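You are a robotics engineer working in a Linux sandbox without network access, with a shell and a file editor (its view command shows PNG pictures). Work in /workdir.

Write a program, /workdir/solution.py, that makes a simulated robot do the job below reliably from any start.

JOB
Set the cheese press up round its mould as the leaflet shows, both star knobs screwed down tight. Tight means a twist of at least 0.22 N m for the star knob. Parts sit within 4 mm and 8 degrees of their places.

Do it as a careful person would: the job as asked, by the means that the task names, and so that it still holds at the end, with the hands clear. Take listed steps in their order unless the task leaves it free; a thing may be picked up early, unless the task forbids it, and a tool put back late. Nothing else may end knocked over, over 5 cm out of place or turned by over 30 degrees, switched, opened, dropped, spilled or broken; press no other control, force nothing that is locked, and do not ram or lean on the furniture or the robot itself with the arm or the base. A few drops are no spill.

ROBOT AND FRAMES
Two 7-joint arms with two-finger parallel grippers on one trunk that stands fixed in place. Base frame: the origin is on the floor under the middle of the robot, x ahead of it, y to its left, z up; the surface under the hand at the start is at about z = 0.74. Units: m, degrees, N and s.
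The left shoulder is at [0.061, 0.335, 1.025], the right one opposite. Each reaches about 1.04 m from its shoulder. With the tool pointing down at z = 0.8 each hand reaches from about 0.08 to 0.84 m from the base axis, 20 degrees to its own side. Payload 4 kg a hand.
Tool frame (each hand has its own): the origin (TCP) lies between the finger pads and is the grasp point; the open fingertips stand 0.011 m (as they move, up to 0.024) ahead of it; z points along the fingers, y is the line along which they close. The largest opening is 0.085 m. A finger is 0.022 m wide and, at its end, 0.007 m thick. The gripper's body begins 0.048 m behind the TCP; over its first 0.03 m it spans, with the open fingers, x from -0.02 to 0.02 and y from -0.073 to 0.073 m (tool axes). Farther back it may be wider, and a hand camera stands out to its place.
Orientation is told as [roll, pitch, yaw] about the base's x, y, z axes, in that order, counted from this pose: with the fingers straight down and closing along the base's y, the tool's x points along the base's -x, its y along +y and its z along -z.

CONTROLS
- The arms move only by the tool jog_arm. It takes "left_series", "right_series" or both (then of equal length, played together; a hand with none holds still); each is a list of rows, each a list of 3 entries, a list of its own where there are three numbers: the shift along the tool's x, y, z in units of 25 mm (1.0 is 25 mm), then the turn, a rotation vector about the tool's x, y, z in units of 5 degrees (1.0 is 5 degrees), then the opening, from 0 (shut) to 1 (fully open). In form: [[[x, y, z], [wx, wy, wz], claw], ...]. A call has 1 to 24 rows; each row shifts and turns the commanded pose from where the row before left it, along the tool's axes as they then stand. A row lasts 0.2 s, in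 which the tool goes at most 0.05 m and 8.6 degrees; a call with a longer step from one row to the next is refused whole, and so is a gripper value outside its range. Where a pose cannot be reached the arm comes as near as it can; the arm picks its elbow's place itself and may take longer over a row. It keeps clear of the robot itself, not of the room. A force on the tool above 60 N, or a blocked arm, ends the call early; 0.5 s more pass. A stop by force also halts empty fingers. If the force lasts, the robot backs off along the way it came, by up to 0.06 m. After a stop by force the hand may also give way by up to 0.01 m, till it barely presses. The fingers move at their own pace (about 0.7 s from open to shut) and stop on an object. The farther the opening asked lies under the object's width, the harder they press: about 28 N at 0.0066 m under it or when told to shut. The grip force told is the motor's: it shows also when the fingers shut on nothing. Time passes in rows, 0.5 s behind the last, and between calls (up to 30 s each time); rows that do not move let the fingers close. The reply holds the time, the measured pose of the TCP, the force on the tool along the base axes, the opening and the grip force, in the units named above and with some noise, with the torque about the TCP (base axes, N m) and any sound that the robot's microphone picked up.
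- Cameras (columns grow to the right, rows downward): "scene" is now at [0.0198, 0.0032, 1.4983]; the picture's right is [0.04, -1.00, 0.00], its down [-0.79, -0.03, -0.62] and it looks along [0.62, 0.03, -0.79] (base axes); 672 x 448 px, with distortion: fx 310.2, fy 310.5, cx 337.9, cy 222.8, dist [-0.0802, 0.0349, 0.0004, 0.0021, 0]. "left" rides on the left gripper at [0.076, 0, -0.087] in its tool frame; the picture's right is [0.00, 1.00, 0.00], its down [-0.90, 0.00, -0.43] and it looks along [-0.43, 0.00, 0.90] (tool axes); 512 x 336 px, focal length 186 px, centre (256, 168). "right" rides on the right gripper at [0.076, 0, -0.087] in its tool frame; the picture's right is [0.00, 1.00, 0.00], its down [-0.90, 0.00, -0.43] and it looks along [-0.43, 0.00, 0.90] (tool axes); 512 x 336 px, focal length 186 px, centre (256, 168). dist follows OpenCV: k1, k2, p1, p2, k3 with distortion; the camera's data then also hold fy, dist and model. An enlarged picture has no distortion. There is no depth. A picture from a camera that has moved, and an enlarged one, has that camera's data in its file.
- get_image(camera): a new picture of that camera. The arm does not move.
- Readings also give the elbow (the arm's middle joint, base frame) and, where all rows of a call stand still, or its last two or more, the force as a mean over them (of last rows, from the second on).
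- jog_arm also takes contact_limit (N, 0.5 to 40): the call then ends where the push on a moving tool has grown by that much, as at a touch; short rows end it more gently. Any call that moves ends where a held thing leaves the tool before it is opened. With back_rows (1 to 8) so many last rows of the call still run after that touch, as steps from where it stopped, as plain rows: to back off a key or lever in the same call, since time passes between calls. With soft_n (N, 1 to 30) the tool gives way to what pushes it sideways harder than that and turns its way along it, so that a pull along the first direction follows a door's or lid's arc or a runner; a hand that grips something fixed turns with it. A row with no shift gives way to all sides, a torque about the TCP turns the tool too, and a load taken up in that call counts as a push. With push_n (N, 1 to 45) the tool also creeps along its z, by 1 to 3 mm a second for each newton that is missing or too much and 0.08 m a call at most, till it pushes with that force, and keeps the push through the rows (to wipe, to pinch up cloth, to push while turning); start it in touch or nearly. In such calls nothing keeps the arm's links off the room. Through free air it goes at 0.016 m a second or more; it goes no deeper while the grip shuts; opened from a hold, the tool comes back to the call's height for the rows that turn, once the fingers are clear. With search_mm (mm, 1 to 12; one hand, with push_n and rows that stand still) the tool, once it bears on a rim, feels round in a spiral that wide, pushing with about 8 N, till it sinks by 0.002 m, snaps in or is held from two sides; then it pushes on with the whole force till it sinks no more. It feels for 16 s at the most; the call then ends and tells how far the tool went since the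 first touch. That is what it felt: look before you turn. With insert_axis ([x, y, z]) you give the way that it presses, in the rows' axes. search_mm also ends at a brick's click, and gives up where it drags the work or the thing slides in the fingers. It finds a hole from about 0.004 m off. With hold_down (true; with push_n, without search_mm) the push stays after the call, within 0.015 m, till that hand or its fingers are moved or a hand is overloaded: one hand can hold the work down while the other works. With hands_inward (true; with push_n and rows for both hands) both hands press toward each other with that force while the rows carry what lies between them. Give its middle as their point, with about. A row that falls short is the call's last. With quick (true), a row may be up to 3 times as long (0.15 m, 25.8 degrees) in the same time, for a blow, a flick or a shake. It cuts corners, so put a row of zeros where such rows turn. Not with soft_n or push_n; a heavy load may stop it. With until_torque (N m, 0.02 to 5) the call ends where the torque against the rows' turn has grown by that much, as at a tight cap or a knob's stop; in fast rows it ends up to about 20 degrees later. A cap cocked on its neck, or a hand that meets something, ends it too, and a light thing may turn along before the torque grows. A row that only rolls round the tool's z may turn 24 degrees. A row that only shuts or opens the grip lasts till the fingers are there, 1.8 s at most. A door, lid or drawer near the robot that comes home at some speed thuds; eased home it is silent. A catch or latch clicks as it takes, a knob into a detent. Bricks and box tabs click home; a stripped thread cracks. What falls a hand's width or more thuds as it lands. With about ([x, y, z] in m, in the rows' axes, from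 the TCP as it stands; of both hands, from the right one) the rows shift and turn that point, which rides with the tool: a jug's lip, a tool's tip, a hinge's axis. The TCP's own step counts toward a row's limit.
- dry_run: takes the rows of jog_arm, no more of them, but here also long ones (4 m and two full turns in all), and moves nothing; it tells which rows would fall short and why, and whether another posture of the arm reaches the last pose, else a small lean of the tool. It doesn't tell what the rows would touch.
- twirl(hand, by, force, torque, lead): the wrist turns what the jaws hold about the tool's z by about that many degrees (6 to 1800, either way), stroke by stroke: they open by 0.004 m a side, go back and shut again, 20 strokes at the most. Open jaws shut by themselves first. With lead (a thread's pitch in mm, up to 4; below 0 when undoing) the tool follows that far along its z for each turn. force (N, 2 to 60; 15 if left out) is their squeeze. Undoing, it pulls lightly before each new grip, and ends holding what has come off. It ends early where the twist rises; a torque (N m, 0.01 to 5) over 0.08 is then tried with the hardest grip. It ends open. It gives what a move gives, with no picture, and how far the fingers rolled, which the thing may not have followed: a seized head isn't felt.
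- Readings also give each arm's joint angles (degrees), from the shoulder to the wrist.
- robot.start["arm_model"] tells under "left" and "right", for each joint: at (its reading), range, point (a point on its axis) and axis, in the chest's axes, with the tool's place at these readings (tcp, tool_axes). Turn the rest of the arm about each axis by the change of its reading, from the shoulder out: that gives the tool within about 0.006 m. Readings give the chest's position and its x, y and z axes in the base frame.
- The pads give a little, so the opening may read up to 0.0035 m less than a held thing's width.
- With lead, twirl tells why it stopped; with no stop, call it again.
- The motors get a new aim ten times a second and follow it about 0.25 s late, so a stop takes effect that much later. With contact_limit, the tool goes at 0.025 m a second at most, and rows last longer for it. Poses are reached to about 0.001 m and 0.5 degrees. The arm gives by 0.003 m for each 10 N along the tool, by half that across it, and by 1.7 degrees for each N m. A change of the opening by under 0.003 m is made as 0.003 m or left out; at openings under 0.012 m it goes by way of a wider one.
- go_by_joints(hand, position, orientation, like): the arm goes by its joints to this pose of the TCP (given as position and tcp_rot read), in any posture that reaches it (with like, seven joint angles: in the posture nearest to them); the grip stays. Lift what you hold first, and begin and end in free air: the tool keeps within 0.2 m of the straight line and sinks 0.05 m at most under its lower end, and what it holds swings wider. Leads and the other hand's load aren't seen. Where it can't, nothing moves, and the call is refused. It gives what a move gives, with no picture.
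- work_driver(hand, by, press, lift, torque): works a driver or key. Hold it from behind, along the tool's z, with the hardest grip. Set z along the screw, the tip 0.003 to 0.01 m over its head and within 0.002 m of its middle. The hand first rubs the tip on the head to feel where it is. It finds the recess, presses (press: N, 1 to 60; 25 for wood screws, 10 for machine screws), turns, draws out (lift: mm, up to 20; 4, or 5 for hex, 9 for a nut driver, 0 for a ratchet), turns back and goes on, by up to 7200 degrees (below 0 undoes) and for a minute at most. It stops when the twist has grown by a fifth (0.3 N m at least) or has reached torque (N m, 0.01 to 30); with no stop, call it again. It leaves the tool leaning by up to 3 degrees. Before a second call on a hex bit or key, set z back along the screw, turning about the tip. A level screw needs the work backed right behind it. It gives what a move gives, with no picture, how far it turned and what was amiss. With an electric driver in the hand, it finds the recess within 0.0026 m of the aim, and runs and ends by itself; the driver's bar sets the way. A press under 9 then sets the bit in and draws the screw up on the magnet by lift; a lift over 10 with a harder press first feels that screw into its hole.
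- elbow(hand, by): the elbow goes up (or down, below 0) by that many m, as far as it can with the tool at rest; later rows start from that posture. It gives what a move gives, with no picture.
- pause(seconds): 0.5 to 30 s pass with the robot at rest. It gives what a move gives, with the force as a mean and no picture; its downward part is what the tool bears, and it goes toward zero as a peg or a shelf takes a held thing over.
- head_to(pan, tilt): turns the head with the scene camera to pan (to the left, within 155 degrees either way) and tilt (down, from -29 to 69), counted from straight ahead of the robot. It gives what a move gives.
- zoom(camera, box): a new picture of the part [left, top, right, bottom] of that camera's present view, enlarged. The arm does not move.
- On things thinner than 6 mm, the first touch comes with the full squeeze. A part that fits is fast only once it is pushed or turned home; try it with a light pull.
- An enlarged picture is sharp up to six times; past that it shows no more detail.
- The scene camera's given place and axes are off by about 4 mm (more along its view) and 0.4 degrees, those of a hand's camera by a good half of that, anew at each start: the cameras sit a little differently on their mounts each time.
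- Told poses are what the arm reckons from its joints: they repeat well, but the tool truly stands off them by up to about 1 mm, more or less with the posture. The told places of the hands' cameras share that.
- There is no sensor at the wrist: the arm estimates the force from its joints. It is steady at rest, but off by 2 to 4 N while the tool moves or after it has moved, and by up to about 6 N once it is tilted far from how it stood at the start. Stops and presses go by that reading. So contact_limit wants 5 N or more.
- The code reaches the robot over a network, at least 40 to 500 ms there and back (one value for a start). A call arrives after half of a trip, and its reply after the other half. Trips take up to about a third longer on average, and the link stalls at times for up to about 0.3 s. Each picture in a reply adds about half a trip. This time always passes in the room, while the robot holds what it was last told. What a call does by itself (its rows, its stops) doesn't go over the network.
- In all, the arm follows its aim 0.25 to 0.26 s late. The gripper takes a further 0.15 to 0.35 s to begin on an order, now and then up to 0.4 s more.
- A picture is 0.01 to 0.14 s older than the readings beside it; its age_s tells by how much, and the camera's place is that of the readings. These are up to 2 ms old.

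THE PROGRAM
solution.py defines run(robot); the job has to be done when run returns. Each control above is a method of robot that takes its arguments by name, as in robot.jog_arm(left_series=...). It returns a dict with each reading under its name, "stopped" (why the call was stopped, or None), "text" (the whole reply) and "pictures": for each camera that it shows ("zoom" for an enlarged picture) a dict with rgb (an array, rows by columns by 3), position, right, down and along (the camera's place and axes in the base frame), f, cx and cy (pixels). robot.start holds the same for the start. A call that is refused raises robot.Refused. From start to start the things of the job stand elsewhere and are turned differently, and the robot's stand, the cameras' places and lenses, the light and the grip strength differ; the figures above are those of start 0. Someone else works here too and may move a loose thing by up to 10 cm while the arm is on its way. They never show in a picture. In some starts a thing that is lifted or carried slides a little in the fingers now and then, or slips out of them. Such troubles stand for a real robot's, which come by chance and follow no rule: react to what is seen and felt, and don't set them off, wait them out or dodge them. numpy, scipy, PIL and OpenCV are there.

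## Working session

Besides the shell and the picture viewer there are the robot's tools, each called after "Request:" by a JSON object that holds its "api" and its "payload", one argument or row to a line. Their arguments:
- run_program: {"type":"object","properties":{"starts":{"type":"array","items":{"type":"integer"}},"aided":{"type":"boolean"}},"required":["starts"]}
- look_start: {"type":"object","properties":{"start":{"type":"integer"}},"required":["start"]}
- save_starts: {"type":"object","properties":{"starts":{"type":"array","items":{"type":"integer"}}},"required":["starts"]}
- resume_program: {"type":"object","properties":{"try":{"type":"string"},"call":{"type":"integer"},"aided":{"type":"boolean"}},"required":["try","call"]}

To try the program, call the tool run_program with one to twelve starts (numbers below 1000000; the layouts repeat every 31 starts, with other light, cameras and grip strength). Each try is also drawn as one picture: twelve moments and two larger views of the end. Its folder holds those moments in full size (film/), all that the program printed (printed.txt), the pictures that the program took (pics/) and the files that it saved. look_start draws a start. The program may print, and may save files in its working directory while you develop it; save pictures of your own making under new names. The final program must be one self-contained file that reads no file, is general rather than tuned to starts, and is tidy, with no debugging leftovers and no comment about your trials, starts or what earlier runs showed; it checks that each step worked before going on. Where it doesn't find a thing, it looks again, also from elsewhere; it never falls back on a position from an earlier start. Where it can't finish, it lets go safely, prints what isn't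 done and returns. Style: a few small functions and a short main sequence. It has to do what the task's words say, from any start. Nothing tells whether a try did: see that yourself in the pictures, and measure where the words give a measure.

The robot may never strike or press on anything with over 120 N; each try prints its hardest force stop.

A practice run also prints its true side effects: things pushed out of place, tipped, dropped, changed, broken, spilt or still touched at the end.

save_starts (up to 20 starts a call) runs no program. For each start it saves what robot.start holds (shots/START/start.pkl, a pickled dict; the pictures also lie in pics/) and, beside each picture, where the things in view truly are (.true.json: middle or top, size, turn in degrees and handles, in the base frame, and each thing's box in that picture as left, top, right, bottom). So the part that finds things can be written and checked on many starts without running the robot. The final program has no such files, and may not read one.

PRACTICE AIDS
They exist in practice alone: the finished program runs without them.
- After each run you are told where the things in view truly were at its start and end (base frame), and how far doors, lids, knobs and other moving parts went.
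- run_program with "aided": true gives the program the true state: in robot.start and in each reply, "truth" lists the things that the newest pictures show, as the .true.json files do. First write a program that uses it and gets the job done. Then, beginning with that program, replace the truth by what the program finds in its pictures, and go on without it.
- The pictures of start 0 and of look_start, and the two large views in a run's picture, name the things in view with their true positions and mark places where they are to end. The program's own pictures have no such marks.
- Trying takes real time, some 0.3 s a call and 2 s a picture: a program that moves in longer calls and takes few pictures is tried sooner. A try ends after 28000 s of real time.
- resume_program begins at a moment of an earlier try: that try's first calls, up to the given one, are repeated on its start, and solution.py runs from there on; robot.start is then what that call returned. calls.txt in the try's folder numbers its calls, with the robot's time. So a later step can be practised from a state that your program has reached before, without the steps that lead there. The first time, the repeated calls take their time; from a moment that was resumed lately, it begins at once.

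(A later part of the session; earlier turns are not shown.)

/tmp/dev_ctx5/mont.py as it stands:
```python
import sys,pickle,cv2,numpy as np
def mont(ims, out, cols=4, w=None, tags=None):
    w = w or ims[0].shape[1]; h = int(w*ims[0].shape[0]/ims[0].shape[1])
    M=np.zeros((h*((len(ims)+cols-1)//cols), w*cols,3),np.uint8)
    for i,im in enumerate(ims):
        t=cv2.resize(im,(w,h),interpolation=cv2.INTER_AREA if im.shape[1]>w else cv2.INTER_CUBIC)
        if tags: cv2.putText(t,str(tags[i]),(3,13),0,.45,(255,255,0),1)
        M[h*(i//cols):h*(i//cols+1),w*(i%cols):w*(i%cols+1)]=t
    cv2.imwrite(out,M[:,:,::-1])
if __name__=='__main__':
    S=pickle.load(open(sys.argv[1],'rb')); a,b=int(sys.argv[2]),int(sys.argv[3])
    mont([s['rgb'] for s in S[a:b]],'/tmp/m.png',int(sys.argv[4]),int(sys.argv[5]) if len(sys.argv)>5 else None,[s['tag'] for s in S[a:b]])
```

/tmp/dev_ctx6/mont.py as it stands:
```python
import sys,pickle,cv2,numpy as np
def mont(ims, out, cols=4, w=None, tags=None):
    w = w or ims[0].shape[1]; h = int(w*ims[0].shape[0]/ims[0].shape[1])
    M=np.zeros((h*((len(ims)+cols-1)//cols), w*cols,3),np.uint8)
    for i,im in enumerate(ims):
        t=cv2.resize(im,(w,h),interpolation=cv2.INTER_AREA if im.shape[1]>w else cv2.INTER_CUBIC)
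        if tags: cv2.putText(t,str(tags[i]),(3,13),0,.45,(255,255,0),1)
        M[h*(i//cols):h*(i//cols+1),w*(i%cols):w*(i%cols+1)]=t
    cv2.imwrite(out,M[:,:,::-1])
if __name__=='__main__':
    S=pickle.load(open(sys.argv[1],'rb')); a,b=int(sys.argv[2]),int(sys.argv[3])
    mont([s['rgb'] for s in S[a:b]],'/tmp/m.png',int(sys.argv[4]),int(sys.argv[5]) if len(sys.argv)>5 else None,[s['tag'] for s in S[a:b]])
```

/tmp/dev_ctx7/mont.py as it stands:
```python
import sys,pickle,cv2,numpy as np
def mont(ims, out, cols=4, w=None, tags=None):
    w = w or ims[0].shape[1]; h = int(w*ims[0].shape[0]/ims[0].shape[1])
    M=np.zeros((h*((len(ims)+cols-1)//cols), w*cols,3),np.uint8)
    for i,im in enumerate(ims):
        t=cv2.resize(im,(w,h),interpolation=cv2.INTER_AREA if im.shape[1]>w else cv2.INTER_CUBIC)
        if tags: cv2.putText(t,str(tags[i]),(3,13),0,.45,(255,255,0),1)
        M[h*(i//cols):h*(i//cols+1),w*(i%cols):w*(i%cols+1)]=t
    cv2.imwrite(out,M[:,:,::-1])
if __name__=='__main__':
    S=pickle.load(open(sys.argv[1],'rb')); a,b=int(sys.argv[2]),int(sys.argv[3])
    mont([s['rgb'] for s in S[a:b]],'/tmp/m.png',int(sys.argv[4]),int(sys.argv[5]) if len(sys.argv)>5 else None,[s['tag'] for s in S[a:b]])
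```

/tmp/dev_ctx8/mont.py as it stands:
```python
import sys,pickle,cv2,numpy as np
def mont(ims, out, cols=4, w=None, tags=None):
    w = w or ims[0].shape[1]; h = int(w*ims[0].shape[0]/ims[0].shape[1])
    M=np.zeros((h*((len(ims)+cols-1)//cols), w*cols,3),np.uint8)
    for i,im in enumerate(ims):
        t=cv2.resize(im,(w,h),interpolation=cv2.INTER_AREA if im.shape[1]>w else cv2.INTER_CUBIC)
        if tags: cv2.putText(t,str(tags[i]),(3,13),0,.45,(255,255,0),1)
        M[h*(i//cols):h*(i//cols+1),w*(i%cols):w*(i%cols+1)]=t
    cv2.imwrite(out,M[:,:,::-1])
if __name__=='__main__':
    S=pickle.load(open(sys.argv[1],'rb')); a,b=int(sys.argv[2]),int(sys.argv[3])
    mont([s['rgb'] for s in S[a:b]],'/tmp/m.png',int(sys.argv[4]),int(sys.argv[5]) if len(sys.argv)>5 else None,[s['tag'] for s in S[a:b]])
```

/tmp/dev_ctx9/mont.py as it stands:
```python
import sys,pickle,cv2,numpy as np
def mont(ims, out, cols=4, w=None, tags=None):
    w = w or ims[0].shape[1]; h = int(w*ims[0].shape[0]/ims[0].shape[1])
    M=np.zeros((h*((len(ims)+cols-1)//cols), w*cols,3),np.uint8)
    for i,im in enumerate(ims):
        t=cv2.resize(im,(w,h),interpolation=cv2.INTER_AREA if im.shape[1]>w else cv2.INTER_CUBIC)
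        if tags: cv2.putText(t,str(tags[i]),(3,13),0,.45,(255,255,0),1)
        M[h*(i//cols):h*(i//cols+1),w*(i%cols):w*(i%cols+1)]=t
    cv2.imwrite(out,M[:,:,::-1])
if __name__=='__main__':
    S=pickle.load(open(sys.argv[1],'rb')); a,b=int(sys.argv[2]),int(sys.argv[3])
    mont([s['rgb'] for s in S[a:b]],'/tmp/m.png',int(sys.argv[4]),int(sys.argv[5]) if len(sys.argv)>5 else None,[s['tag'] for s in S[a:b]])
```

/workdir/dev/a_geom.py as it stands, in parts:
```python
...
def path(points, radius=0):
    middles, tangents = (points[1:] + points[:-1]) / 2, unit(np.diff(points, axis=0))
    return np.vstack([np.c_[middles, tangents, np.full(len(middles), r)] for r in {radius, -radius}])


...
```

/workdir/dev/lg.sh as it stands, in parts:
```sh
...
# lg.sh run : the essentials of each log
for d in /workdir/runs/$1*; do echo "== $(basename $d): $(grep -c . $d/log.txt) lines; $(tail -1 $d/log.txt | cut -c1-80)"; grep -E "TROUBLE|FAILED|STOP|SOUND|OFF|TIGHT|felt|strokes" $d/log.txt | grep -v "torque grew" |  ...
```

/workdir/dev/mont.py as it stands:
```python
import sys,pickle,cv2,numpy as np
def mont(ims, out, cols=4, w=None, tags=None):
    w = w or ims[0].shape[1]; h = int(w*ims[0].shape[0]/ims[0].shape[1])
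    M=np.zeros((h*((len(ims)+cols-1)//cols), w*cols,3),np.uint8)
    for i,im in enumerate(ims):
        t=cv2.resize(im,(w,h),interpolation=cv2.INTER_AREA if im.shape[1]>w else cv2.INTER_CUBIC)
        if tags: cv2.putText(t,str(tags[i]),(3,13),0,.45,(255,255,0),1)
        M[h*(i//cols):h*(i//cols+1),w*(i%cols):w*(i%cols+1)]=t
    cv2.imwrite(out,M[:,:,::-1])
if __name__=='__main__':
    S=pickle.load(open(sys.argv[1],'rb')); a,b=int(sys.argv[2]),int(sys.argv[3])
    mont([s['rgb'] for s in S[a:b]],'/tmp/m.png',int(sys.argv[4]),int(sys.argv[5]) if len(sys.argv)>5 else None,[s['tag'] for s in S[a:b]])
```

```bash
cd /workdir/runs; for d in 040_*; do echo "== $d"; awk '/TROUBLE askew/{on=14} on>0{print; on--}' $d/log.txt | grep -E "askew|lowered|felt|held|backed|STOP|TROUBLE|placed| base " | head -22 | sed -E 's/^\[([0-9]+) r[0-9]+ c[0-9]+\] +/\1 /; s/  +/ /g; s/jog_arm stopped in//; s/\((left|right) hand\)//; s/the force on the tool changed by as much as was asked; the comma?n?/contact/; s/it sank and bears again, or is held from two sides; the commande?d?/sank/' | grep -v "STOP.*contact" | cut -c1-190; done 2>&1 | head -150
```

```text
== 040_start253
414 TROUBLE askew pale bar -1.33
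425 lowered [-0.17 -1.92 60.05 -0.33 -0.34 -0.23] [ 0.9 -0.7 2.9] [ 0.1 -1.7 4.3] [0.06 0.01 0. ]
425 held pale bar ANY [(0.33, [0.2, 0.0, 0.2, 0.2, -2.0, -0.3]), (0.6, [-2.6, 0.1, 3.9, 0.0, -5.6, 0.0]), (0.65, [0.3, 0.1, 0.7, 0.1, -8.1, 0.2])] 28.10
431 TROUBLE backed out [ 0.6 -0.6 -8.8] [0.38 0.27 0.08]
435 held pale bar SLID [(0.48, [-0.9, -0.0, -0.7, -0.0, -1.6, 0.1]), (0.63, [-1.3, 0.0, 2.0, -0.1, -1.3, 0.1]), (0.6, [-2.4, 0.0, 3.5, -0.1, -0.4, 0.0])] 28.10
435 base 0.03 [-9.15 7.96 0. -0. 0. -6.17] 8
435 base 0.46 [-27.83 -8.27 -0. -0. 0. -14.6 ] 24
435 TROUBLE askew pale bar -1.33
448 lowered [-1.01 -2.88 74.24 -0.88 0.14 -0.49] [ 0.1 -2.1 -1.6] [-0.3 -2.1 1.5] [ 0.32 -0.01 0.11]
467 felt [ 0.89 -4.48 145.84 -1.01 0.01 1.34] [ 2.5 -2.7 2.4] [ 0.49 0.31 -0.31]
467 held pale bar ANY [(0.52, [-1.1, -0.0, -0.9, -0.2, -2.1, 0.3]), (0.67, [0.5, -0.0, -0.5, -0.5, -3.7, 0.0]), (0.82, [0.4, 0.0, 0.4, -0.5, -3.7, 0.0])] 28.10
475 TROUBLE backed out [ 2.3 -1.4 2.9] [ 0.43 0.2 -0.12]
479 held pale bar SLID [(0.76, [0.0, 0.0, 0.0, -0.0, 0.0, -0.0]), (0.78, [-0.1, -0.0, 0.2, -0.1, 0.1, -0.1]), (0.77, [-0.1, -0.0, 0.1, -0.1, 0.1, -0.1])] 28.10
479 base 0.15 [ 2.76 -2.82 0. 0. 0. -3.39] 8
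479 base 0.10 [18.1 -4.52 0. -0. -0. -6.67] 24
479 TROUBLE the base is not where it was
== 040_start256
959 TROUBLE askew dark bar -1.55
971 lowered [-0.25 -1.98 10.47 -0.17 -0.08 -0.13] [-2.2 0.4 -0.1] [-2.1 -1.3 0.3] [-0.5 -0.29 -0.08]
978 STOP right  row 2 : sank [626.4 25.5 929.9] [-1.3 -0.3 1.8]
978 felt [ 1.55 0.22 0.67 0.03 0.01 -0.48] [-1.3 -0.3 1.8] [-0.41 -0.22 -0.05]
993 base 0.54 [ 0.22 -1.23 -0. 0. -0. 0.11] 8
993 placed dark bar [-0.96 0.48 -0.71] 1.68
== 040_start258
1182 TROUBLE askew dark bar 1.74
1191 lowered [ 0.83 0.15 21.51 0.25 0.09 0.03] [-1.6 2.1 0.1] [-1.2 1.6 0.3] [-0.09 -0.25 0.11]
1191 held dark bar ANY [(0.59, [-0.2, -0.0, -0.2, 0.0, 2.0, -0.1]), (0.6, [-0.0, -0.0, -1.0, -0.2, 0.8, -0.0]), (0.61, [-0.1, -0.0, -0.5, 0.1, 1.6, -0.0])] 28.00
1194 TROUBLE backed out [-1.6 0.3 -0.9] [-0.07 -0.33 0.06]
1197 held dark bar steady [(0.68, [-0.1, -0.0, -0.0, -0.0, -0.1, -0.0]), (0.68, [-0.0, -0.0, -0.1, -0.1, -0.2, -0.0]), (0.68, [-0.1, -0.0, -0.0, -0.1, -0.1, -0.0])] 28.00
1197 base 0.55 [ 0.09 -0.18 0. 0. -0. -0. ] 8
1197 TROUBLE askew dark bar 1.74
1206 lowered [-0.41 -0.08 22.94 0.26 -0.24 0.21] [-0.2 1.4 1.7] [-0.7 1. 3. ] [ 0.06 -0.04 0.25]
1210 STOP right  row 2 : sank [ 587.5 -111.5 930.9] [0.5 1.8 1.9]
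1210 felt [-0.21 -0.68 10.84 2.07 0. 0.2 ] [0.5 1.8 1.9] [-0.14 0.05 0.26]
1210 held dark bar ANY [(0.38, [-0.7, -0.0, -0.5, -0.0, 1.5, 0.0]), (0.54, [-0.0, -0.0, -0.2, -0.0, 9.7, 0.1]), (0.62, [-0.8, 0.0, -0.3, 0.0, 6.6, 0.0])] 28.00
1214 TROUBLE backed out [-1.7 1.3 -2. ] [-0.11 -0.22 -0.03]
1217 held dark bar SLID [(0.66, [-0.1, -0.0, -0.0, 0.0, -0.0, -0.0]), (0.68, [0.0, -0.0, 0.2, -0.1, 0.1, 0.0]), (0.66, [-0.1, -0.0, 0.0, 0.0, -0.0, -0.0])] 28.00
1217 base 0.57 [-0.02 -0.08 0. 0. -0. 0.02] 8
1228 lowered [ 0.61 0.52 -0.48 0.04 0.13 -0.03] [-0.8 1.5 -0.7] [-1.8 1.6 2.3] [ 0.04 -0.3 0.07]
== 040_start259
429 TROUBLE askew pale bar 2.61
438 lowered [ 0.61 -0.26 69.6 0.29 -0.14 -0.13] [-0.2 0. -0.8] [-0.2 0. -1.3] [-0.25 0.02 0.11]
438 held pale bar SLID [(0.81, [0.0, 0.0, 0.0, 0.0, -2.6, 0.0]), (0.84, [-0.5, 0.1, 1.2, -0.0, -1.9, -0.0]), (0.84, [-0.3, 0.0, 0.7, 0.0, -2.1, -0.0])] 27.90
441 TROUBLE backed out [-0.1 -0.3 -3.4] [-0.26 -0.03 0.03]
444 held pale bar steady [(0.83, [-0.0, -0.0, -0.0, -0.0, 0.1, -0.0]), (0.83, [-0.1, 0.0, 0.2, -0.1, 0.2, -0.0]), (0.83, [-0.1, 0.0, 0.1, -0.1, 0.1, -0.0])] 27.90
444 base 0.58 [-0.25 -0. -0. -0. 0.01 0.01] 8
444 TROUBLE askew pale bar 2.61
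453 lowered [-0.61 0.23 68.05 -0.09 -0.25 0.26] [-1.1 -0.6 -1.7] [-1.4 -1.1 -1.7] [-0.01 -0.2 0.19]
463 STOP left  row 2 : sank [734.4 113.4 926.8] [-0.6 0.7 -0.7]
463 felt [-5.01 -1.27 51.15 -0.86 0.5 1.23] [-0.6 0.7 -0.7] [-0.29 -0.16 0.13]
463 held pale bar ANY [(0.37, [0.3, -0.0, 0.2, 0.0, -0.2, -0.1]), (0.59, [-0.1, 0.0, 0.2, -0.2, -5.6, -0.0]), (0.68, [1.1, -0.0, -1.4, -0.3, -6.7, -0.0])] 27.90
467 TROUBLE backed out [-0.4 0.5 -3.5] [-0.34 -0.2 -0.07]
471 held pale bar ANY [(0.84, [-0.0, -0.0, 0.0, 0.0, -0.1, -0.0]), (0.84, [-0.2, -0.1, 0.5, 0.0, 0.2, -0.0]), (0.84, [-0.2, -0.0, 0.4, 0.0, 0.1, 0.0])] 27.90
471 base 0.62 [-1.38 -0.48 0. -0. 0.01 -1.07] 8
485 lowered [ 0.6 -0.02 -0.73 -0.01 -0.03 -0.26] [-0.4 -1.7 -2.5] [-0.3 -0.3 -1.4] [-0.03 -0.19 0.19]
== 040_start269
953 TROUBLE askew dark bar -2.40
962 lowered [-0.17 -0.21 23.26 0.07 0.19 -0.17] [-3.1 1.1 -0.1] [-1.1 0.9 1. ] [ 0.22 -0.07 0.03]
962 held dark bar ANY [(0.68, [-0.1, 0.0, -0.1, 0.0, 0.1, 0.0]), (0.7, [-0.4, 0.0, 0.4, 0.1, 0.3, 0.1]), (0.7, [-0.3, 0.0, 0.1, 0.1, 0.3, 0.1])] 28.00
965 TROUBLE backed out [-1.1 1. -2.1] [ 0.33 -0.13 0.01]
968 held dark bar steady [(0.78, [0.2, -0.0, 0.1, 0.0, -0.2, 0.1]), (0.73, [-0.1, -0.0, 0.1, 0.2, 0.0, 0.2]), (0.76, [0.0, -0.0, 0.3, 0.2, -0.1, 0.2])] 28.00
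968 base 0.60 [-0.11 0.15 -0. 0. 0. 0.04] 8
968 TROUBLE askew dark bar -2.40
977 lowered [ 0.1 0.27 23.6 -0.16 -0.03 -0.14] [-1.8 -0.4 -1. ] [-1.5 -0.1 -0.4] [ 0.18 -0.23 -0.02]
981 STOP right  row 2 : sank [732. -21.8 932.1] [-1.4 1.6 2.1]
981 felt [-0.9 -1.93 10.6 1.97 -0.38 -0.05] [-1.4 1.6 2.1] [ 0.07 -0.33 -0.01]
981 held dark bar ANY [(0.43, [-0.1, -0.0, -0.1, 0.2, 0.0, -0.2]), (0.71, [-1.4, 0.0, 1.3, 0.2, 8.0, -0.0]), (0.78, [-1.0, -0.0, 0.3, 0.2, 7.7, 0.0])] 28.00
986 TROUBLE backed out [-2.5 1. -1.8] [ 0.18 -0.33 -0.03]
988 held dark bar SLID [(0.72, [0.1, 0.0, 0.1, -0.1, 0.2, 0.1]), (0.73, [0.3, 0.0, -0.3, -0.2, 0.1, 0.0]), (0.73, [0.3, 0.0, -0.7, -0.1, 0.1, 0.0])] 28.00
988 base 0.56 [-0.15 -0.19 -0. 0. 0. 0.02] 8
999 lowered [-0.1 0.1 0.04 0.18 0.07 0.2 ] [-1.2 0.2 -0.8] [-2.4 0.8 1.4] [ 0.28 -0.21 0.02]
== 040_start272
372 TROUBLE askew pale bar 1.94
380 lowered [ 0.32 -0.23 70.71 -0.23 -0.17 -0.05] [-0.5 -1.1 -1.9] [-0.2 -1.5 1.3] [ 0.23 -0.07 0.05]
380 held pale bar ANY [(0.73, [0.0, 0.0, 0.0, 0.0, 0.1, -0.0]), (0.75, [-0.2, 0.0, 0.4, -0.0, 0.4, -0.0]), (0.79, [-1.0, -0.0, 1.5, -0.0, 1.7, -0.0])] 28.00
384 TROUBLE backed out [-0.8 -1. -0.8] [ 0.06 -0.13 0.03]
386 held pale bar steady [(0.81, [-0.0, -0.0, -0.0, 0.0, 0.0, 0.0]), (0.82, [0.1, -0.0, -0.2, 0.0, -0.1, 0.0]), (0.82, [0.1, -0.0, -0.1, 0.0, -0.1, 0.0])] 28.00
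386 base 0.61 [-0.03 0.13 0. -0. -0. -0. ] 8
386 TROUBLE askew pale bar 1.94
396 lowered [ 0.17 0.32 59.86 -0.04 -0.17 -0.15] [-1. -1.4 -0.4] [-0.2 -1.5 -1.1] [ 0.01 -0.02 0.12]
413 felt [-1.73 0.72 58.56 0.16 -0.36 -1.28] [ 3.4 -3.5 2.8] [ 0.2 0.18 -0.22]
413 held pale bar ANY [(0.37, [-0.8, 0.0, -0.6, 0.1, 2.0, -0.1]), (0.57, [1.3, 0.0, -3.4, -0.0, 4.9, -0.1]), (0.7, [-0.2, 0.0, -1.7, 0.0, 8.0, -0.1])] 28.00
425 TROUBLE the pale bar is caught
439 base 0.31 [11.96 4.21 0. -0. -0. 9.21] 24
== 040_start273
364 TROUBLE askew pale bar -2.39
373 lowered [ 0.17 0.52 63.05 0.28 0.12 0.16] [ 1.7 -0.8 -0.7] [ 1. 0.1 -0.7] [0.16 0.12 0.15]
373 held pale bar ANY [(0.55, [0.2, -0.0, 0.2, -0.0, -4.5, 0.0]), (0.63, [0.0, 0.0, 0.2, -0.1, -6.5, -0.2]), (0.7, [0.6, -0.0, -0.6, 0.1, -7.1, -0.2])] 28.10
377 TROUBLE backed out [ 0.7 -1.2 -1.5] [0.26 0. 0.01]
381 held pale bar steady [(0.71, [-0.0, 0.0, 0.0, -0.0, -1.0, 0.1]), (0.71, [0.0, 0.0, 0.1, 0.1, -0.8, 0.1]), (0.73, [-0.1, 0.0, 0.3, 0.1, -0.5, 0.1])] 28.10
381 base 0.57 [ 0.14 0.02 0. -0. -0. 0.04] 8
381 TROUBLE askew pale bar -2.39
390 lowered [ 0.22 1.1 60.23 -0.11 0.23 -0.03] [ 1.6 -1.3 -1. ] [1. 0.5 1.4] [0.33 0.06 0.12]
407 felt [-0.28 1.2 60.23 -0.06 -0.77 0.95] [ 6.1 -2. 5.3] [ 0.46 -0.2 -0.22]
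407 held pale bar ANY [(0.41, [0.4, -0.0, 0.3, 0.0, -4.3, -0.1]), (0.63, [0.0, 0.0, 0.6, 0.2, -5.9, 0.2]), (0.72, [0.6, 0.0, -0.3, 0.3, -7.4, 0.3])] 28.10
419 TROUBLE the pale bar is caught
437 base 0.43 [-11.44 10.32 0. -0. -0. -7.08] 24
== 040_start274
1035 TROUBLE askew dark bar 1.48
1047 lowered [ 0.25 0.5 19.63 -0.04 0.19 0.08] [0. 0.5 2.4] [0.5 0.4 3.5] [-0.29 0.14 0.01]
1047 held dark bar ANY [(0.72, [-0.3, 0.0, -0.2, -0.1, 3.3, 0.2]), (0.69, [-0.2, 0.0, -0.4, -0.0, 3.5, 0.1]), (0.73, [-0.3, 0.0, 0.0, -0.1, 3.3, 0.1])] 27.90
1052 TROUBLE backed out [1.1 0. 2.5] [ 0.05 0.15 -0.12]
1054 held dark bar steady [(0.71, [0.1, -0.0, 0.0, 0.1, -0.0, -0.2]), (0.71, [0.0, -0.0, 0.1, 0.0, -0.0, -0.1]), (0.71, [0.1, -0.0, -0.0, 0.0, -0.0, -0.1])] 27.90
1054 base 0.55 [ 0. -0.08 0. -0. -0. 0.01] 8
1054 TROUBLE askew dark bar 1.48
1066 lowered [-0.05 -0.07 19.45 0.19 -0.02 -0.02] [-0.3 -0.7 0.8] [-0.6 0.1 3.5] [ 0.11 -0.13 0.04]
1083 felt [-0.75 -1.07 18.95 -0.01 0.26 2.55] [-6.2 4.1 8.5] [-0.05 -0.03 -0.4 ]
1083 held dark bar ANY [(0.37, [-0.4, -0.0, -0.3, -0.1, 0.1, 0.5]), (0.64, [-0.2, -0.1, -0.5, 0.8, 3.5, 0.8]), (0.75, [-0.5, -0.0, 0.1, 0.6, 3.4, 0.9])] 27.90
1089 TROUBLE backed out [-2.7 2.7 0.2] [ 0.03 0.09 -0.32]
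1094 held dark bar ANY [(0.31, [-0.5, 0.0, -0.4, 0.1, -0.1, -0.5]), (0.46, [-0.0, 0.0, -0.0, 0.8, 8.4, 0.6]), (0.52, [-0.3, 0.0, 0.4, 0.9, 8.2, 0.7])] 28.30
1094 base 0.53 [ 0.35 -1.22 0. -0. -0. -0.07] 8
1107 lowered [ 0.29 0.11 0.75 0.2 -0.14 -0.28] [-0.1 -0.8 2.4] [ 0.5 -2. 6.5] [ 0.46 -0.18 -0.17]
== 040_start275
974 TROUBLE askew dark bar -1.66
986 lowered [ 0.52 -0.86 10.32 0.17 -0.07 -0.2 ] [-0.3 0.9 0.5] [0.3 0.3 0.5] [0.04 0.01 0.02]
994 STOP left  row 2 : sank [689.2 34.2 923.6] [-0.8 -0.3 1.9]
994 felt [ 3.72 2.14 0.72 -3.44 0.42 -1.74] [-0.8 -0.3 1.9] [ 0.08 -0.01 0. ]
1009 base 0.50 [ 0.08 1.47 -0. 0. -0. 0. ] 8
1009 placed dark bar [ 0.14 -0.32 0.77] 2.18
== 040_start276
451 TROUBLE askew pale bar 2.50
463 lowered [-0.62 0.96 63.35 -0.3 -0.32 0.01] [ 0. 0.2 -0.7] [-0.1 3. -1.4] [-0.31 -0.12 0.09]
463 held pale bar SLID [(0.34, [0.3, -0.0, 0.3, 0.2, -1.1, -0.2]), (0.76, [-0.6, -0.0, 1.5, -0.2, -4.4, 0.2]), (0.75, [-0.8, -0.0, 1.8, -0.1, -4.2, 0.3])] 28.10
468 TROUBLE backed out [ 1.3 1.9 -1.7] [-0.25 0.11 0.2 ]
472 held pale bar steady [(0.77, [0.1, 0.0, 0.0, -0.0, -0.2, -0.0]), (0.77, [0.1, 0.0, -0.1, -0.2, -0.2, -0.1]), (0.77, [0.2, 0.0, -0.2, -0.2, -0.4, -0.1])] 28.10
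472 base 0.67 [ 0.06 0.01 0. 0. -0. -0.03] 8
472 TROUBLE askew pale bar 2.50
484 lowered [ 0.48 0.5 62.77 -0.04 0.13 -0.21] [ 1.4 2.3 -0.3] [-0.7 2.5 -2.8] [-0.1 -0.16 0.06]
493 STOP right  row 2 : sank [686.7 -44. 934. ] [ 1. 1.6 -0.6]
493 felt [ 0.08 2. 58.07 -1.94 -0. 0.4 ] [ 1. 1.6 -0.6] [-0.12 0.08 0.19]
493 held pale bar ANY [(0.35, [0.2, -0.0, 0.2, -0.1, -1.3, 0.1]), (0.58, [-0.2, -0.0, 0.6, -0.1, -3.9, -0.1]), (0.66, [1.0, -0.1, -0.8, -0.1, -5.3, -0.1])] 28.10
499 TROUBLE backed out [ 0. 0.7 -13.4] [-0.03 -0.04 -0.13]
502 held pale bar SLID [(0.72, [0.1, -0.0, 0.1, 0.0, -1.3, -0.1]), (0.73, [-0.1, -0.0, 0.4, -0.1, -1.1, -0.1]), (0.72, [0.1, -0.1, 0.0, -0.1, -1.4, -0.1])] 28.10
502 base 0.16 [-6.98 -6.66 -0. 0. 0. 6.51] 8
502 base 0.46 [-26.56 -9.34 -0. 0. 0. 14.8 ] 24
== 040_start277
352 TROUBLE askew pale bar -2.71
361 lowered [-0.32 -0.98 60.35 0.21 -0.05 -0.13] [-0.5 1.8 1.1] [-1.7 -0.7 -3.8] [-0.21 0.1 -0.12]
361 held pale bar ANY [(0.33, [-0.8, -0.0, -0.7, 0.1, -2.2, -0.1]), (0.68, [0.0, 0.0, 0.5, -0.0, -6.7, 0.1]), (0.72, [0.3, 0.0, 0.1, 0.0, -7.4, 0.1])] 28.00
366 TROUBLE backed out [-0.4 1. -9. ] [-0.17 0.33 -0.08]
369 held pale bar steady [(0.73, [0.0, 0.0, 0.0, 0.0, -0.6, -0.0]), (0.72, [-0.0, 0.0, 0.1, -0.0, -0.5, -0.0]), (0.72, [-0.1, 0.0, 0.2, -0.1, -0.3, -0.0])] 28.00
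369 base 0.07 [-7.55 4.85 0. -0. -0. -6.22] 8
369 base 0.48 [-24.42 -11.77 0. -0. -0. -14.94] 24
369 TROUBLE askew pale bar -2.71
380 lowered [ 2. 1.03 78.29 -0.15 -0.26 0.22] [-5.7 -3.1 -1.8] [-2.1 -2.5 0.2] [ 0.14 0.19 -0.01]
398 felt [ 0.2 0.33 147.39 0.11 -0.01 -0.62] [-1.3 -0.1 3.1] [ 0.12 -0.02 -0.02]
398 held pale bar SLID [(0.73, [0.1, 0.0, 0.1, -0.1, -1.5, 0.2]), (0.78, [-0.1, 0.0, 0.6, -0.0, -0.9, 0.2]), (0.77, [-0.2, 0.0, 0.7, 0.0, -0.7, 0.2])] 28.00
405 TROUBLE backed out [-2.2 0.4 1.1] [-0.16 0.02 -0.03]
409 held pale bar ANY [(0.74, [-0.0, 0.0, -0.0, -0.0, -0.0, 0.0]), (0.74, [0.0, 0.0, -0.1, -0.0, -0.1, -0.0]), (0.75, [0.2, 0.0, -0.4, -0.1, -0.5, -0.0])] 28.00
```

```bash
cd /workdir/runs; ls */views.pkl | wc -l; F='s/^\[([0-9]+) r[0-9]+ c[0-9]+\] +/\1 /; s/  +/ /g; s/jog_arm stopped in//; s/the force on the tool changed by as much as was asked; the comma?n?/contact/'; awk '/is caught/{on=22} on>0{print; on--}' 040_start273/log.txt | grep -v survey | sed -E "$F" | cut -c1-170; grep -B6 -A1 "placed pale" 040_start27[23]/log.txt -h | sed -E "$F" | cut -c1-170; echo ==== 259; awk '/pin slipped/{on=1} on' 040_start259/log.txt | grep -vE "survey (dark|knob)| base " | sed -E "$F" | cut -c1-170 | head -70
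```

```text
38
419 TROUBLE the pale bar is caught
422 elbow left 19.58 19.58 [ 0. 0.1 0. -0. -0. 0. ]
437 base 0.43 [-11.44 10.32 0. -0. -0. -7.08] 24
443 elbow left 21.48 20.14 [ 0. 0. 0.1 -0. 0. 0. ]
445 elbow left 20.14 12.28 [ 0.4 -0.5 0.8 0.15 0.26 -0. ]
451 ends [(1, 0.15, -38)]
451 inspect pale bar 0.15 2 [633.19 -17.1 899.75] 0.88 [ -1.94 -5.97 -17.83]
451 base 0.56 [ 0.5 0.1 0. -0. 0. -0.39] 8
508 ends [(6, 0.27, 12)]
518 elbow left 28.30 15.31 [ 0.2 -0.1 0.5 0. -0. -0.1]
518 ends [(16, 0.22, -15)]
538 elbow left 32.90 17.10 [ 0.9 -0.2 -0.6 -0. -0. 0. ]
538 ends [(28, 0.17, -65)]
825 felt [ 0.07 -0.17 -1.22 -0.3 -0.33 0.7 ] [ 1.1 -1.1 0.9] [0.23 0.33 0.1 ]
840 elbow left 24.54 17.41 [-0.1 -0.1 0. 0. -0. -0.1]
840 ends [(1, 0.63, 131)]
840 inspect pale bar 0.63 2 [697.03 -10.24 845.95] 0.65 [-0.68 0.57 0.64]
840 base 0.36 [ 0.08 0.61 -0. -0. 0. 0.27] 8
840 base 0.36 [ 0.11 0.6 -0. -0. 0. 0.27] 24
840 placed pale bar [-0.6 -0.29 -0.55] 0.65
854 elbow left 17.41 14.53 [ 0.1 0. 0.1 -0. 0. 0.1]
--
574 ends [(10, 0.66, 151)]
574 inspect pale bar 0.66 2 [637.59 -2.61 850.07] 9.84 [14.7 -0.72 3.46]
574 base 0.48 [-0.32 -0.24 0. 0. -0. -0.11] 8
588 ends [(10, 0.59, 133)]
588 inspect pale bar 0.59 2 [637.72 -2.39 850.61] 10.08 [0.16 0.24 0.53]
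588 base 0.54 [ 0.42 1.17 0. -0. 0. 0.02] 8
588 placed pale bar [13.97 -1.85 4.11] 10.08
588 plan pale bar 1.87 (left 20.63 12.00 -86.73 -97.58)
--
901 STOP right  row 2 (right hand): it sank and bears again, or is held from two sides; the commande [670.9 -17.6 874. ] [-1.5 -0.2 0.9]
901 felt [ 0.13 -1.37 0.25 0.62 -0.49 -0.71] [-1.5 -0.2 0.9] [-0.21 -0.29 -0.03]
914 elbow right 18.74 15.11 [ 0.1 0. 0.2 0.08 -0.06 0.01]
914 ends [(2, 0.57, 117)]
914 inspect pale bar 0.57 2 [671.03 -14.99 845.45] 2.10 [-0.61 0.86 -1.33]
914 base 0.44 [-0.09 -0.91 0.01 0. -0. -0.03] 8
914 placed pale bar [-0.43 0.73 -1.05] 2.10
930 resync [-0.9 1. 0.9 -0.19 -0.12 -0.3 ]
==== 259
964 TROUBLE the pin slipped out
985 survey pin [(0.55, [629.0, -92.0, 754.0], 90)]
1008 resync [ 1.01 0.72 -1.62 -0. 0. 0.1 ]
1012 ends [(92, 0.34, 30), (86, 0.16, -40)]
1021 elbow right 21.43 13.70 [ 0.1 0.2 0.3 0.1 -0.02 0. ]
1021 ends [(90, 0.28, 11), (90, 0.14, -68)]
1037 elbow right 31.91 15.59 [-0.1 0.3 -0.5 0.08 -0.06 0. ]
1037 ends [(90, 0.26, -2), (92, 0.13, -100)]
1037 inspect pin 0.26 4 [657.09 -66.85 755.5 ] 90.24 [6.11 1.91 1.65]
1037 TROUBLE the pin is not where it was expected
1068 elbow left 19.82 12.28 [ 0. 0. 0.3 0. 0. -0. ]
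1079 ends [(90, 0.23, -10), (91, 0.24, -5)]
1088 elbow left 23.82 16.88 [ 0.1 0.2 0.1 -0. 0. -0. ]
1088 ends [(95, 0.2, -32), (85, 0.2, -37)]
1088 inspect pin 0.20 3 [746.55 38.62 881.51] 94.74 [ 13.49 -16.56 -3.63]
1100 elbow left 16.85 12.71 [-0.1 0. 0.1 -0. 0. -0. ]
1108 survey pin [(0.54, [638.0, -71.0, 753.0], 92)]
1135 ends [(89, 0.33, 26), (89, 0.21, -18)]
1144 elbow right 20.67 13.09 [-0.1 -0.1 0.4 0.02 -0.1 -0. ]
1144 ends [(70, 0.36, 59), (108, 0.32, 30)]
1161 elbow right 28.81 14.79 [ 0.3 0.3 0. -0. 0. 0. ]
1161 ends [(73, 0.28, 15), (107, 0.26, -6)]
1161 inspect pin 0.28 4 [650.37 -56.46 744.44] 72.55 [ -2.65 -12.24 0.83]
1161 TROUBLE the pin is not where it was expected
1178 resync [ 1.1 -1.5 0.7 0.09 -0.05 0.1 ]
1195 elbow left 18.87 13.88 [ 0. 0.4 -0.4 -0. -0. -0. ]
1206 survey pin [(0.45, [612.0, -100.0, 782.0], 1)]
1227 elbow left 25.53 24.54 [ 0. 0.1 0.1 -0.1 0. 0. ]
1230 elbow left 24.66 24.89 [ 0. 0. -0.1 0. -0. -0. ]
1235 elbow left 24.44 18.37 [0.1 0. 0. 0. 0.1 0.1]
1237 elbow left 18.38 19.01 [ 0. 0. 0. 0. -0. -0.1]
1243 resync [-0.8 -1.5 0. -0.27 0.07 0.1 ]
1254 resync [ 0.15 -0.28 -1.82 0. 0.2 -0. ]
1255 survey pin [(0.65, [627.0, -96.0, 782.0], 2)]
1264 ends [(65, 0.38, 50), (115, 0.38, 40)]
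1272 elbow right 16.45 10.18 [ 0.2 0.3 -0.2 -0.1 0.02 0. ]
1272 ends [(68, 0.23, -14), (112, 0.24, -15)]
1283 elbow right 25.49 10.89 [ 0. 0.1 0.3 -0.03 -0.09 0. ]
1283 ends [(68, 0.19, -47), (112, 0.17, -70)]
1283 inspect pin 0.19 4 [651.56 -62.42 758.05] 67.73 [ 10.73 7.33 -11.83]
1283 TROUBLE the pin is not where it was expected
1298 resync [-0.6 0.3 1.9 0.14 0.04 -0.1 ]
1314 elbow left 21.72 15.00 [0.2 0.1 0.1 0.05 0.09 0. ]
1314 resync [ 0.01 1.02 -1.47 0.23 -0.14 -0.13]
1325 survey pin [(0.37, [633.0, -55.0, 782.0], 0)]
1347 resync [-1.18 -0.99 -1.71 0.1 0.17 -0.1 ]
1352 ends [(69, 0.18, -29), (109, 0.22, -18)]
1360 elbow right 28.66 15.08 [ 0. -0.1 0.2 0.02 0.1 -0. ]
1360 ends [(68, 0.16, -55), (111, 0.16, -56)]
1360 inspect pin 0.16 3 [623.49 -99.05 763.34] 68.43 [ 6.05 -18.68 -6.91]
1360 TROUBLE the pin is not where it was expected
1375 resync [-1.6 0.7 1.2 -0.09 0.05 -0.1 ]
1390 elbow left 21.48 13.99 [ 0.2 0.2 0.4 0. 0. -0. ]
1400 ends [(93, 0.24, -9), (84, 0.23, -9)]
1410 elbow left 22.26 14.30 [ 0. 0. 0.1 0.04 -0.09 0.1 ]
1410 ends [(95, 0.19, -38), (85, 0.19, -39)]
1410 inspect pin 0.19 3 [746.88 39.95 880.69] 94.81 [ 14.1 -15.34 -4.5 ]
1428 survey pin [(0.46, [594.0, -89.0, 782.0], 0)]
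1452 ends [(66, 0.09, -64), (114, 0.04, -81)]
1452 inspect pin 0.09 2 [609.13 -84.34 772.09] 65.75 [-12.84 12. 3.28]
1452 TROUBLE the pin is not where it was expected
1479 elbow left 18.54 13.84 [0.1 0.1 0.1 0. 0. 0.1]
1490 resync [ 0.2 -0.3 -1.6 0.19 -0.12 0.1 ]
1491 survey pin [(0.25, [629.0, -92.0, 754.0], 90)]
1512 elbow left 23.98 19.70 [ 0.9 -0.2 0. -0. -0. -0. ]
1512 resync [-0.72 -1.48 -1.1 -0.2 0.3 -0.2 ]
1532 elbow right 20.26 17.79 [-0.1 -0.1 0.1 0. -0. -0. ]
1534 elbow right 17.81 14.27 [ 0.1 0.2 1. 0. -0. -0. ]
1538 survey pin [(0.4, [620.0, -105.0, 782.0], 1)]
1547 ends [(42, 0.19, -25), (136, 0.16, -38)]
```

```bash
cd /workdir/runs; F='s/^\[([0-9]+) r[0-9]+ c[0-9]+\] +/\1 /; s/  +/ /g; s/jog_arm stopped in//; s/the force on the tool changed by as much as was asked; the comma?n?/contact/'; grep -B5 -A3 "stopped on its way" 040_start258/log.txt | grep -v survey | sed -E "$F" | cut -c1-420; ls 040_start259 | grep -E "pin|survey" | tr '\n' ' '; ls 040_start273 | grep pale | tr '\n' ' '
```

```text
849 above [-0.04 -0.3 -0.58 -0.24 -0.03 0.16]
856 lowered [ 0.16 0.2 0.32 -0.34 -0.1 0.13] [-3.9 -1.7 0. ] [-2.5 -1.3 -0.6] [ 0.16 -0.37 0.26]
865 elbow left 17.27 11.83 [0. 0. 0.1 0. 0. 0. ]
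870 LAG left [ -0.53 -0.32 -0.09 7.1 -5.16 -32.75] [-0.1 0. 1. ]
872 OFF left [ -0.43 -0.02 -0.29 7.01 -4.98 -32.86] [ 69.1 71.1 110. 77.1 93.5 -102.7 -175.2] []
872 TROUBLE the left arm was stopped on its way
875 elbow left 96.51 96.51 [ 0. 0. 0. 0. 0. -0.]
884 elbow left 35.53 11.13 [-0.2 0. 0.2 -0. 0. -0. ]
896 base 0.56 [ 0.05 -0.33 -0. 0. -0. 0.04] 24
--
1286 elbow left 21.13 8.21 [ 0.3 -0.1 0.2 0.08 -0.06 0.1 ]
1286 check knob 0.61 [-0.03 0.21 0.55 -0.14 0.1 -0.32]
1290 grip knob 33.60 [-0.4 -1.5 1.5] [-0.29 -0.07 0.32 0.2 0.09 -0.36]
1297 LAG left [-8.04 7.61 -6.68 0. 0. -6.63] [ 0. -1. -0.2]
1298 OFF left [-8.04 7.51 -6.28 -0.01 -0.1 -6.73] [ 59.2 73.1 111.4 53.3 91.6 -116.9 -175.5] []
1298 TROUBLE the left arm was stopped on its way
1300 elbow left 103.18 101.01 [-0.1 -0.2 -0.3 -0. 0. 0. ]
1308 elbow left 61.41 9.47 [-0.3 0.6 0. -0.06 -0.08 0. ]
1312 STOP left  row 4 (left hand): contact [423.3 128.4 787.5] [-0.9 -2.5 0.9]
--
1412 lowered [-0.03 0.07 -0.16 0.22 -0.21 0.09] [-0.1 -2.3 0.8] [-0.4 0. 1.7] [ 0.01 -0.23 -0.07]
1418 elbow left 32.88 12.38 [ 0.3 -0.5 0.1 -0.07 -0.07 -0. ]
1422 elbow left 19.62 12.63 [ 0.2 0. 0.1 0. 0. -0. ]
1426 LAG left [ -1.59 -0.79 -0.82 3.6 -2.27 -15.59] [-0.5 -1.6 2. ]
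1428 OFF left [ -1.49 -0.59 -0.72 3.48 -2.2 -15.61] [ 68.4 69. 109.4 73.4 95.1 -103. -175.3] []
1428 TROUBLE the left arm was stopped on its way
1430 elbow left 95.15 95.15 [ 0. 0. 0. -0. 0. -0.]
1440 elbow left 33.36 10.66 [ 0.5 -0.2 -0.3 0.09 0.05 -0. ]
1457 elbow right 30.30 12.55 [-0.4 0. -0.2 0.09 -0.05 -0. ]
v003_survey.jpg v121_see_pin.jpg v122_see_pin.jpg v123_check_pin.jpg v126_survey.jpg v127_see_pin.jpg v128_see_pin.jpg v129_see_pin.jpg v130_see_pin.jpg v133_see_pin.jpg v134_see_pin.jpg v135_see_pin.jpg v139_survey.jpg v140_see_pin.jpg v141_see_pin.jpg v142_see_pin.jpg v143_see_pin.jpg v146_survey.jpg v147_survey.jpg v148_survey.jpg v149_survey.jpg v150_survey.jpg v151_see_pin.jpg v152_see_pin.jpg v153_see_pin.jpg v154_see_pin.jpg v157_survey.jpg v158_see_pin.jpg v159_see_pin.jpg v160_see_pin.jpg v163_see_pin.jpg v164_see_pin.jpg v165_see_pin.jpg v169_survey.jpg v170_see_pin.jpg v171_see_pin.jpg v174_survey.jpg v175_survey.jpg v176_survey.jpg v177_survey.jpg v178_survey.jpg v179_see_pin.jpg v180_see_pin.jpg v183_survey.jpg v184_see_pin.jpg v185_see_pin.jpg v186_see_pin.jpg v187_check_pin.jpg v190_see_pin.jpg v191_see_pin.jpg v192_see_pin.jpg v196_survey.jpg v197_see_pin.jpg v198_see_pin.jpg v199_see_pin.jpg v202_survey.jpg v203_survey.jpg v204_survey.jpg v205_survey.jpg v206_survey.jpg v207_see_pin.jpg v208_see_pin.jpg v211_survey.jpg v212_see_pin.jpg v213_see_pin.jpg v214_see_pin.jpg v217_see_pin.jpg v218_see_pin.jpg v219_see_pin.jpg v223_survey.jpg v224_see_pin.jpg v225_see_pin.jpg v226_see_pin.jpg v043_see_pale_bar.jpg v044_see_pale_bar.jpg v045_check_pale_bar.jpg v046_held_pale_bar.jpg v047_held_pale_bar.jpg v051_held_pale_bar.jpg v052_held_pale_bar.jpg v053_held_pale_bar.jpg v054_held_pale_bar.jpg v058_held_pale_bar.jpg v059_held_pale_bar.jpg v062_see_pale_bar.jpg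 v063_see_pale_bar.jpg v067_see_pale_bar.jpg v068_see_pale_bar.jpg v069_see_pale_bar.jpg v070_see_pale_bar.jpg v073_see_pale_bar.jpg v074_see_pale_bar.jpg v077_see_pale_bar.jpg v078_see_pale_bar.jpg v081_check_pale_bar.jpg v082_held_pale_bar.jpg v083_held_pale_bar.jpg v087_held_pale_bar.jpg v088_held_pale_bar.jpg v089_held_pale_bar.jpg v090_held_pale_bar.jpg v094_held_pale_bar.jpg v095_held_pale_bar.jpg v096_held_pale_bar.jpg v097_held_pale_bar.jpg v110_see_pale_bar.jpg v111_see_pale_bar.jpg v112_see_pale_bar.jpg v113_see_pale_bar.jpg v114_check_pale_bar.jpg v115_held_pale_bar.jpg v116_held_pale_bar.jpg v120_see_pale_bar.jpg v121_see_pale_bar.jpg v184_host_pale_bar.jpg 
```

```bash
cd /workdir/runs/040_start259; python3 - <<'E'
import cv2,sys,glob
sys.path.insert(0,'/workdir/dev')
from mont import mont
ims=[cv2.imread(glob.glob(f'v{n}_*')[0])[:,:,::-1] for n in (127,128,129,130,140,141,142,143,184,185,186,187)]
mont(ims,'/tmp/m.png',4,480)
E
F='s/^\[([0-9]+) r[0-9]+ c[0-9]+\] +/\1 /; s/  +/ /g'; awk '/pin slipped/{on=1} on' log.txt | grep -E "survey pin|inspect|check|grip|plan|ends" | sed -E "$F" | cut -c1-150 | tail -32
```

```text
1538 survey pin [(0.4, [620.0, -105.0, 782.0], 1)]
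1547 ends [(42, 0.19, -25), (136, 0.16, -38)]
1547 inspect pin 0.19 2 [630.55 -81.87 748.44] 41.99 [ 7.45 1.94 -9.91]
1587 survey pin [(0.25, [629.0, -92.0, 754.0], 90)]
1615 ends [(88, 0.28, 6), (92, 0.15, -43)]
1627 ends [(75, 0.31, 29), (108, 0.21, -33)]
1627 inspect pin 0.31 3 [653.72 -67.57 743.29] 75.08 [ 4.15 1.36 -2.21]
1627 plan pin 6.65 (right 42.10 33.00 -133.30 42.05)
1642 check pin 0.36 [-0.12 -1.04 0.2 -0.02 0.07 0.13]
1647 grip pin 0.00 [-1.1 2.2 5.7] [ 0.5 0.92 2.3 0.06 -0.01 -0.24]
1683 ends [(5, 0.22, -7), (178, 0.16, -30)]
1693 ends [(91, 0.19, -40), (89, 0.19, -37)]
1693 inspect pin 0.19 3 [750.66 122.9 878.8 ] 89.31 [14.28 3.96 -3.31]
1712 survey pin [(0.22, [630.0, -94.0, 754.0], 89)]
1741 ends [(87, 0.23, -13), (93, 0.13, -50)]
1753 ends [(70, 0.25, -4), (110, 0.16, -57)]
1753 inspect pin 0.25 3 [659.37 -75.95 737.24] 70.16 [ 5.21 0.31 -6.24]
1795 survey pin [(0.08, [640.0, -70.0, 754.0], 89)]
1844 survey pin [(0.71, [650.0, -74.0, 782.0], 2)]
1855 ends [(47, 0.17, -31), (132, 0.19, -29)]
1855 inspect pin 0.19 2 [655.71 -54.38 792.78] 132.39 [ -6.46 -0.31 -10.65]
1894 survey pin [(0.11, [642.0, -76.0, 753.0], 92)]
1924 ends [(51, 0.22, -11), (129, 0.21, -22)]
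1932 ends [(68, 0.29, 16), (114, 0.23, -19)]
1932 inspect pin 0.29 3 [658.66 -69.54 746.68] 68.22 [ -7.78 -11.08 5.72]
1975 ends [(90, 0.24, -6), (85, 0.26, -1)]
1985 ends [(95, 0.2, -36), (88, 0.18, -43)]
1985 inspect pin 0.20 3 [746.96 40.56 879.93] 94.57 [ 13.88 -14.39 -5.12]
2002 survey pin [(-0.09, [630.0, -94.0, 754.0], 89)]
2030 ends [(90, 0.25, -5), (89, 0.15, -41)]
2038 ends [(89, 0.22, -24), (90, 0.15, -64)]
2038 inspect pin 0.22 3 [663.31 -74.27 753.64] 88.95 [ 7.06 1.7 -0.19]
```

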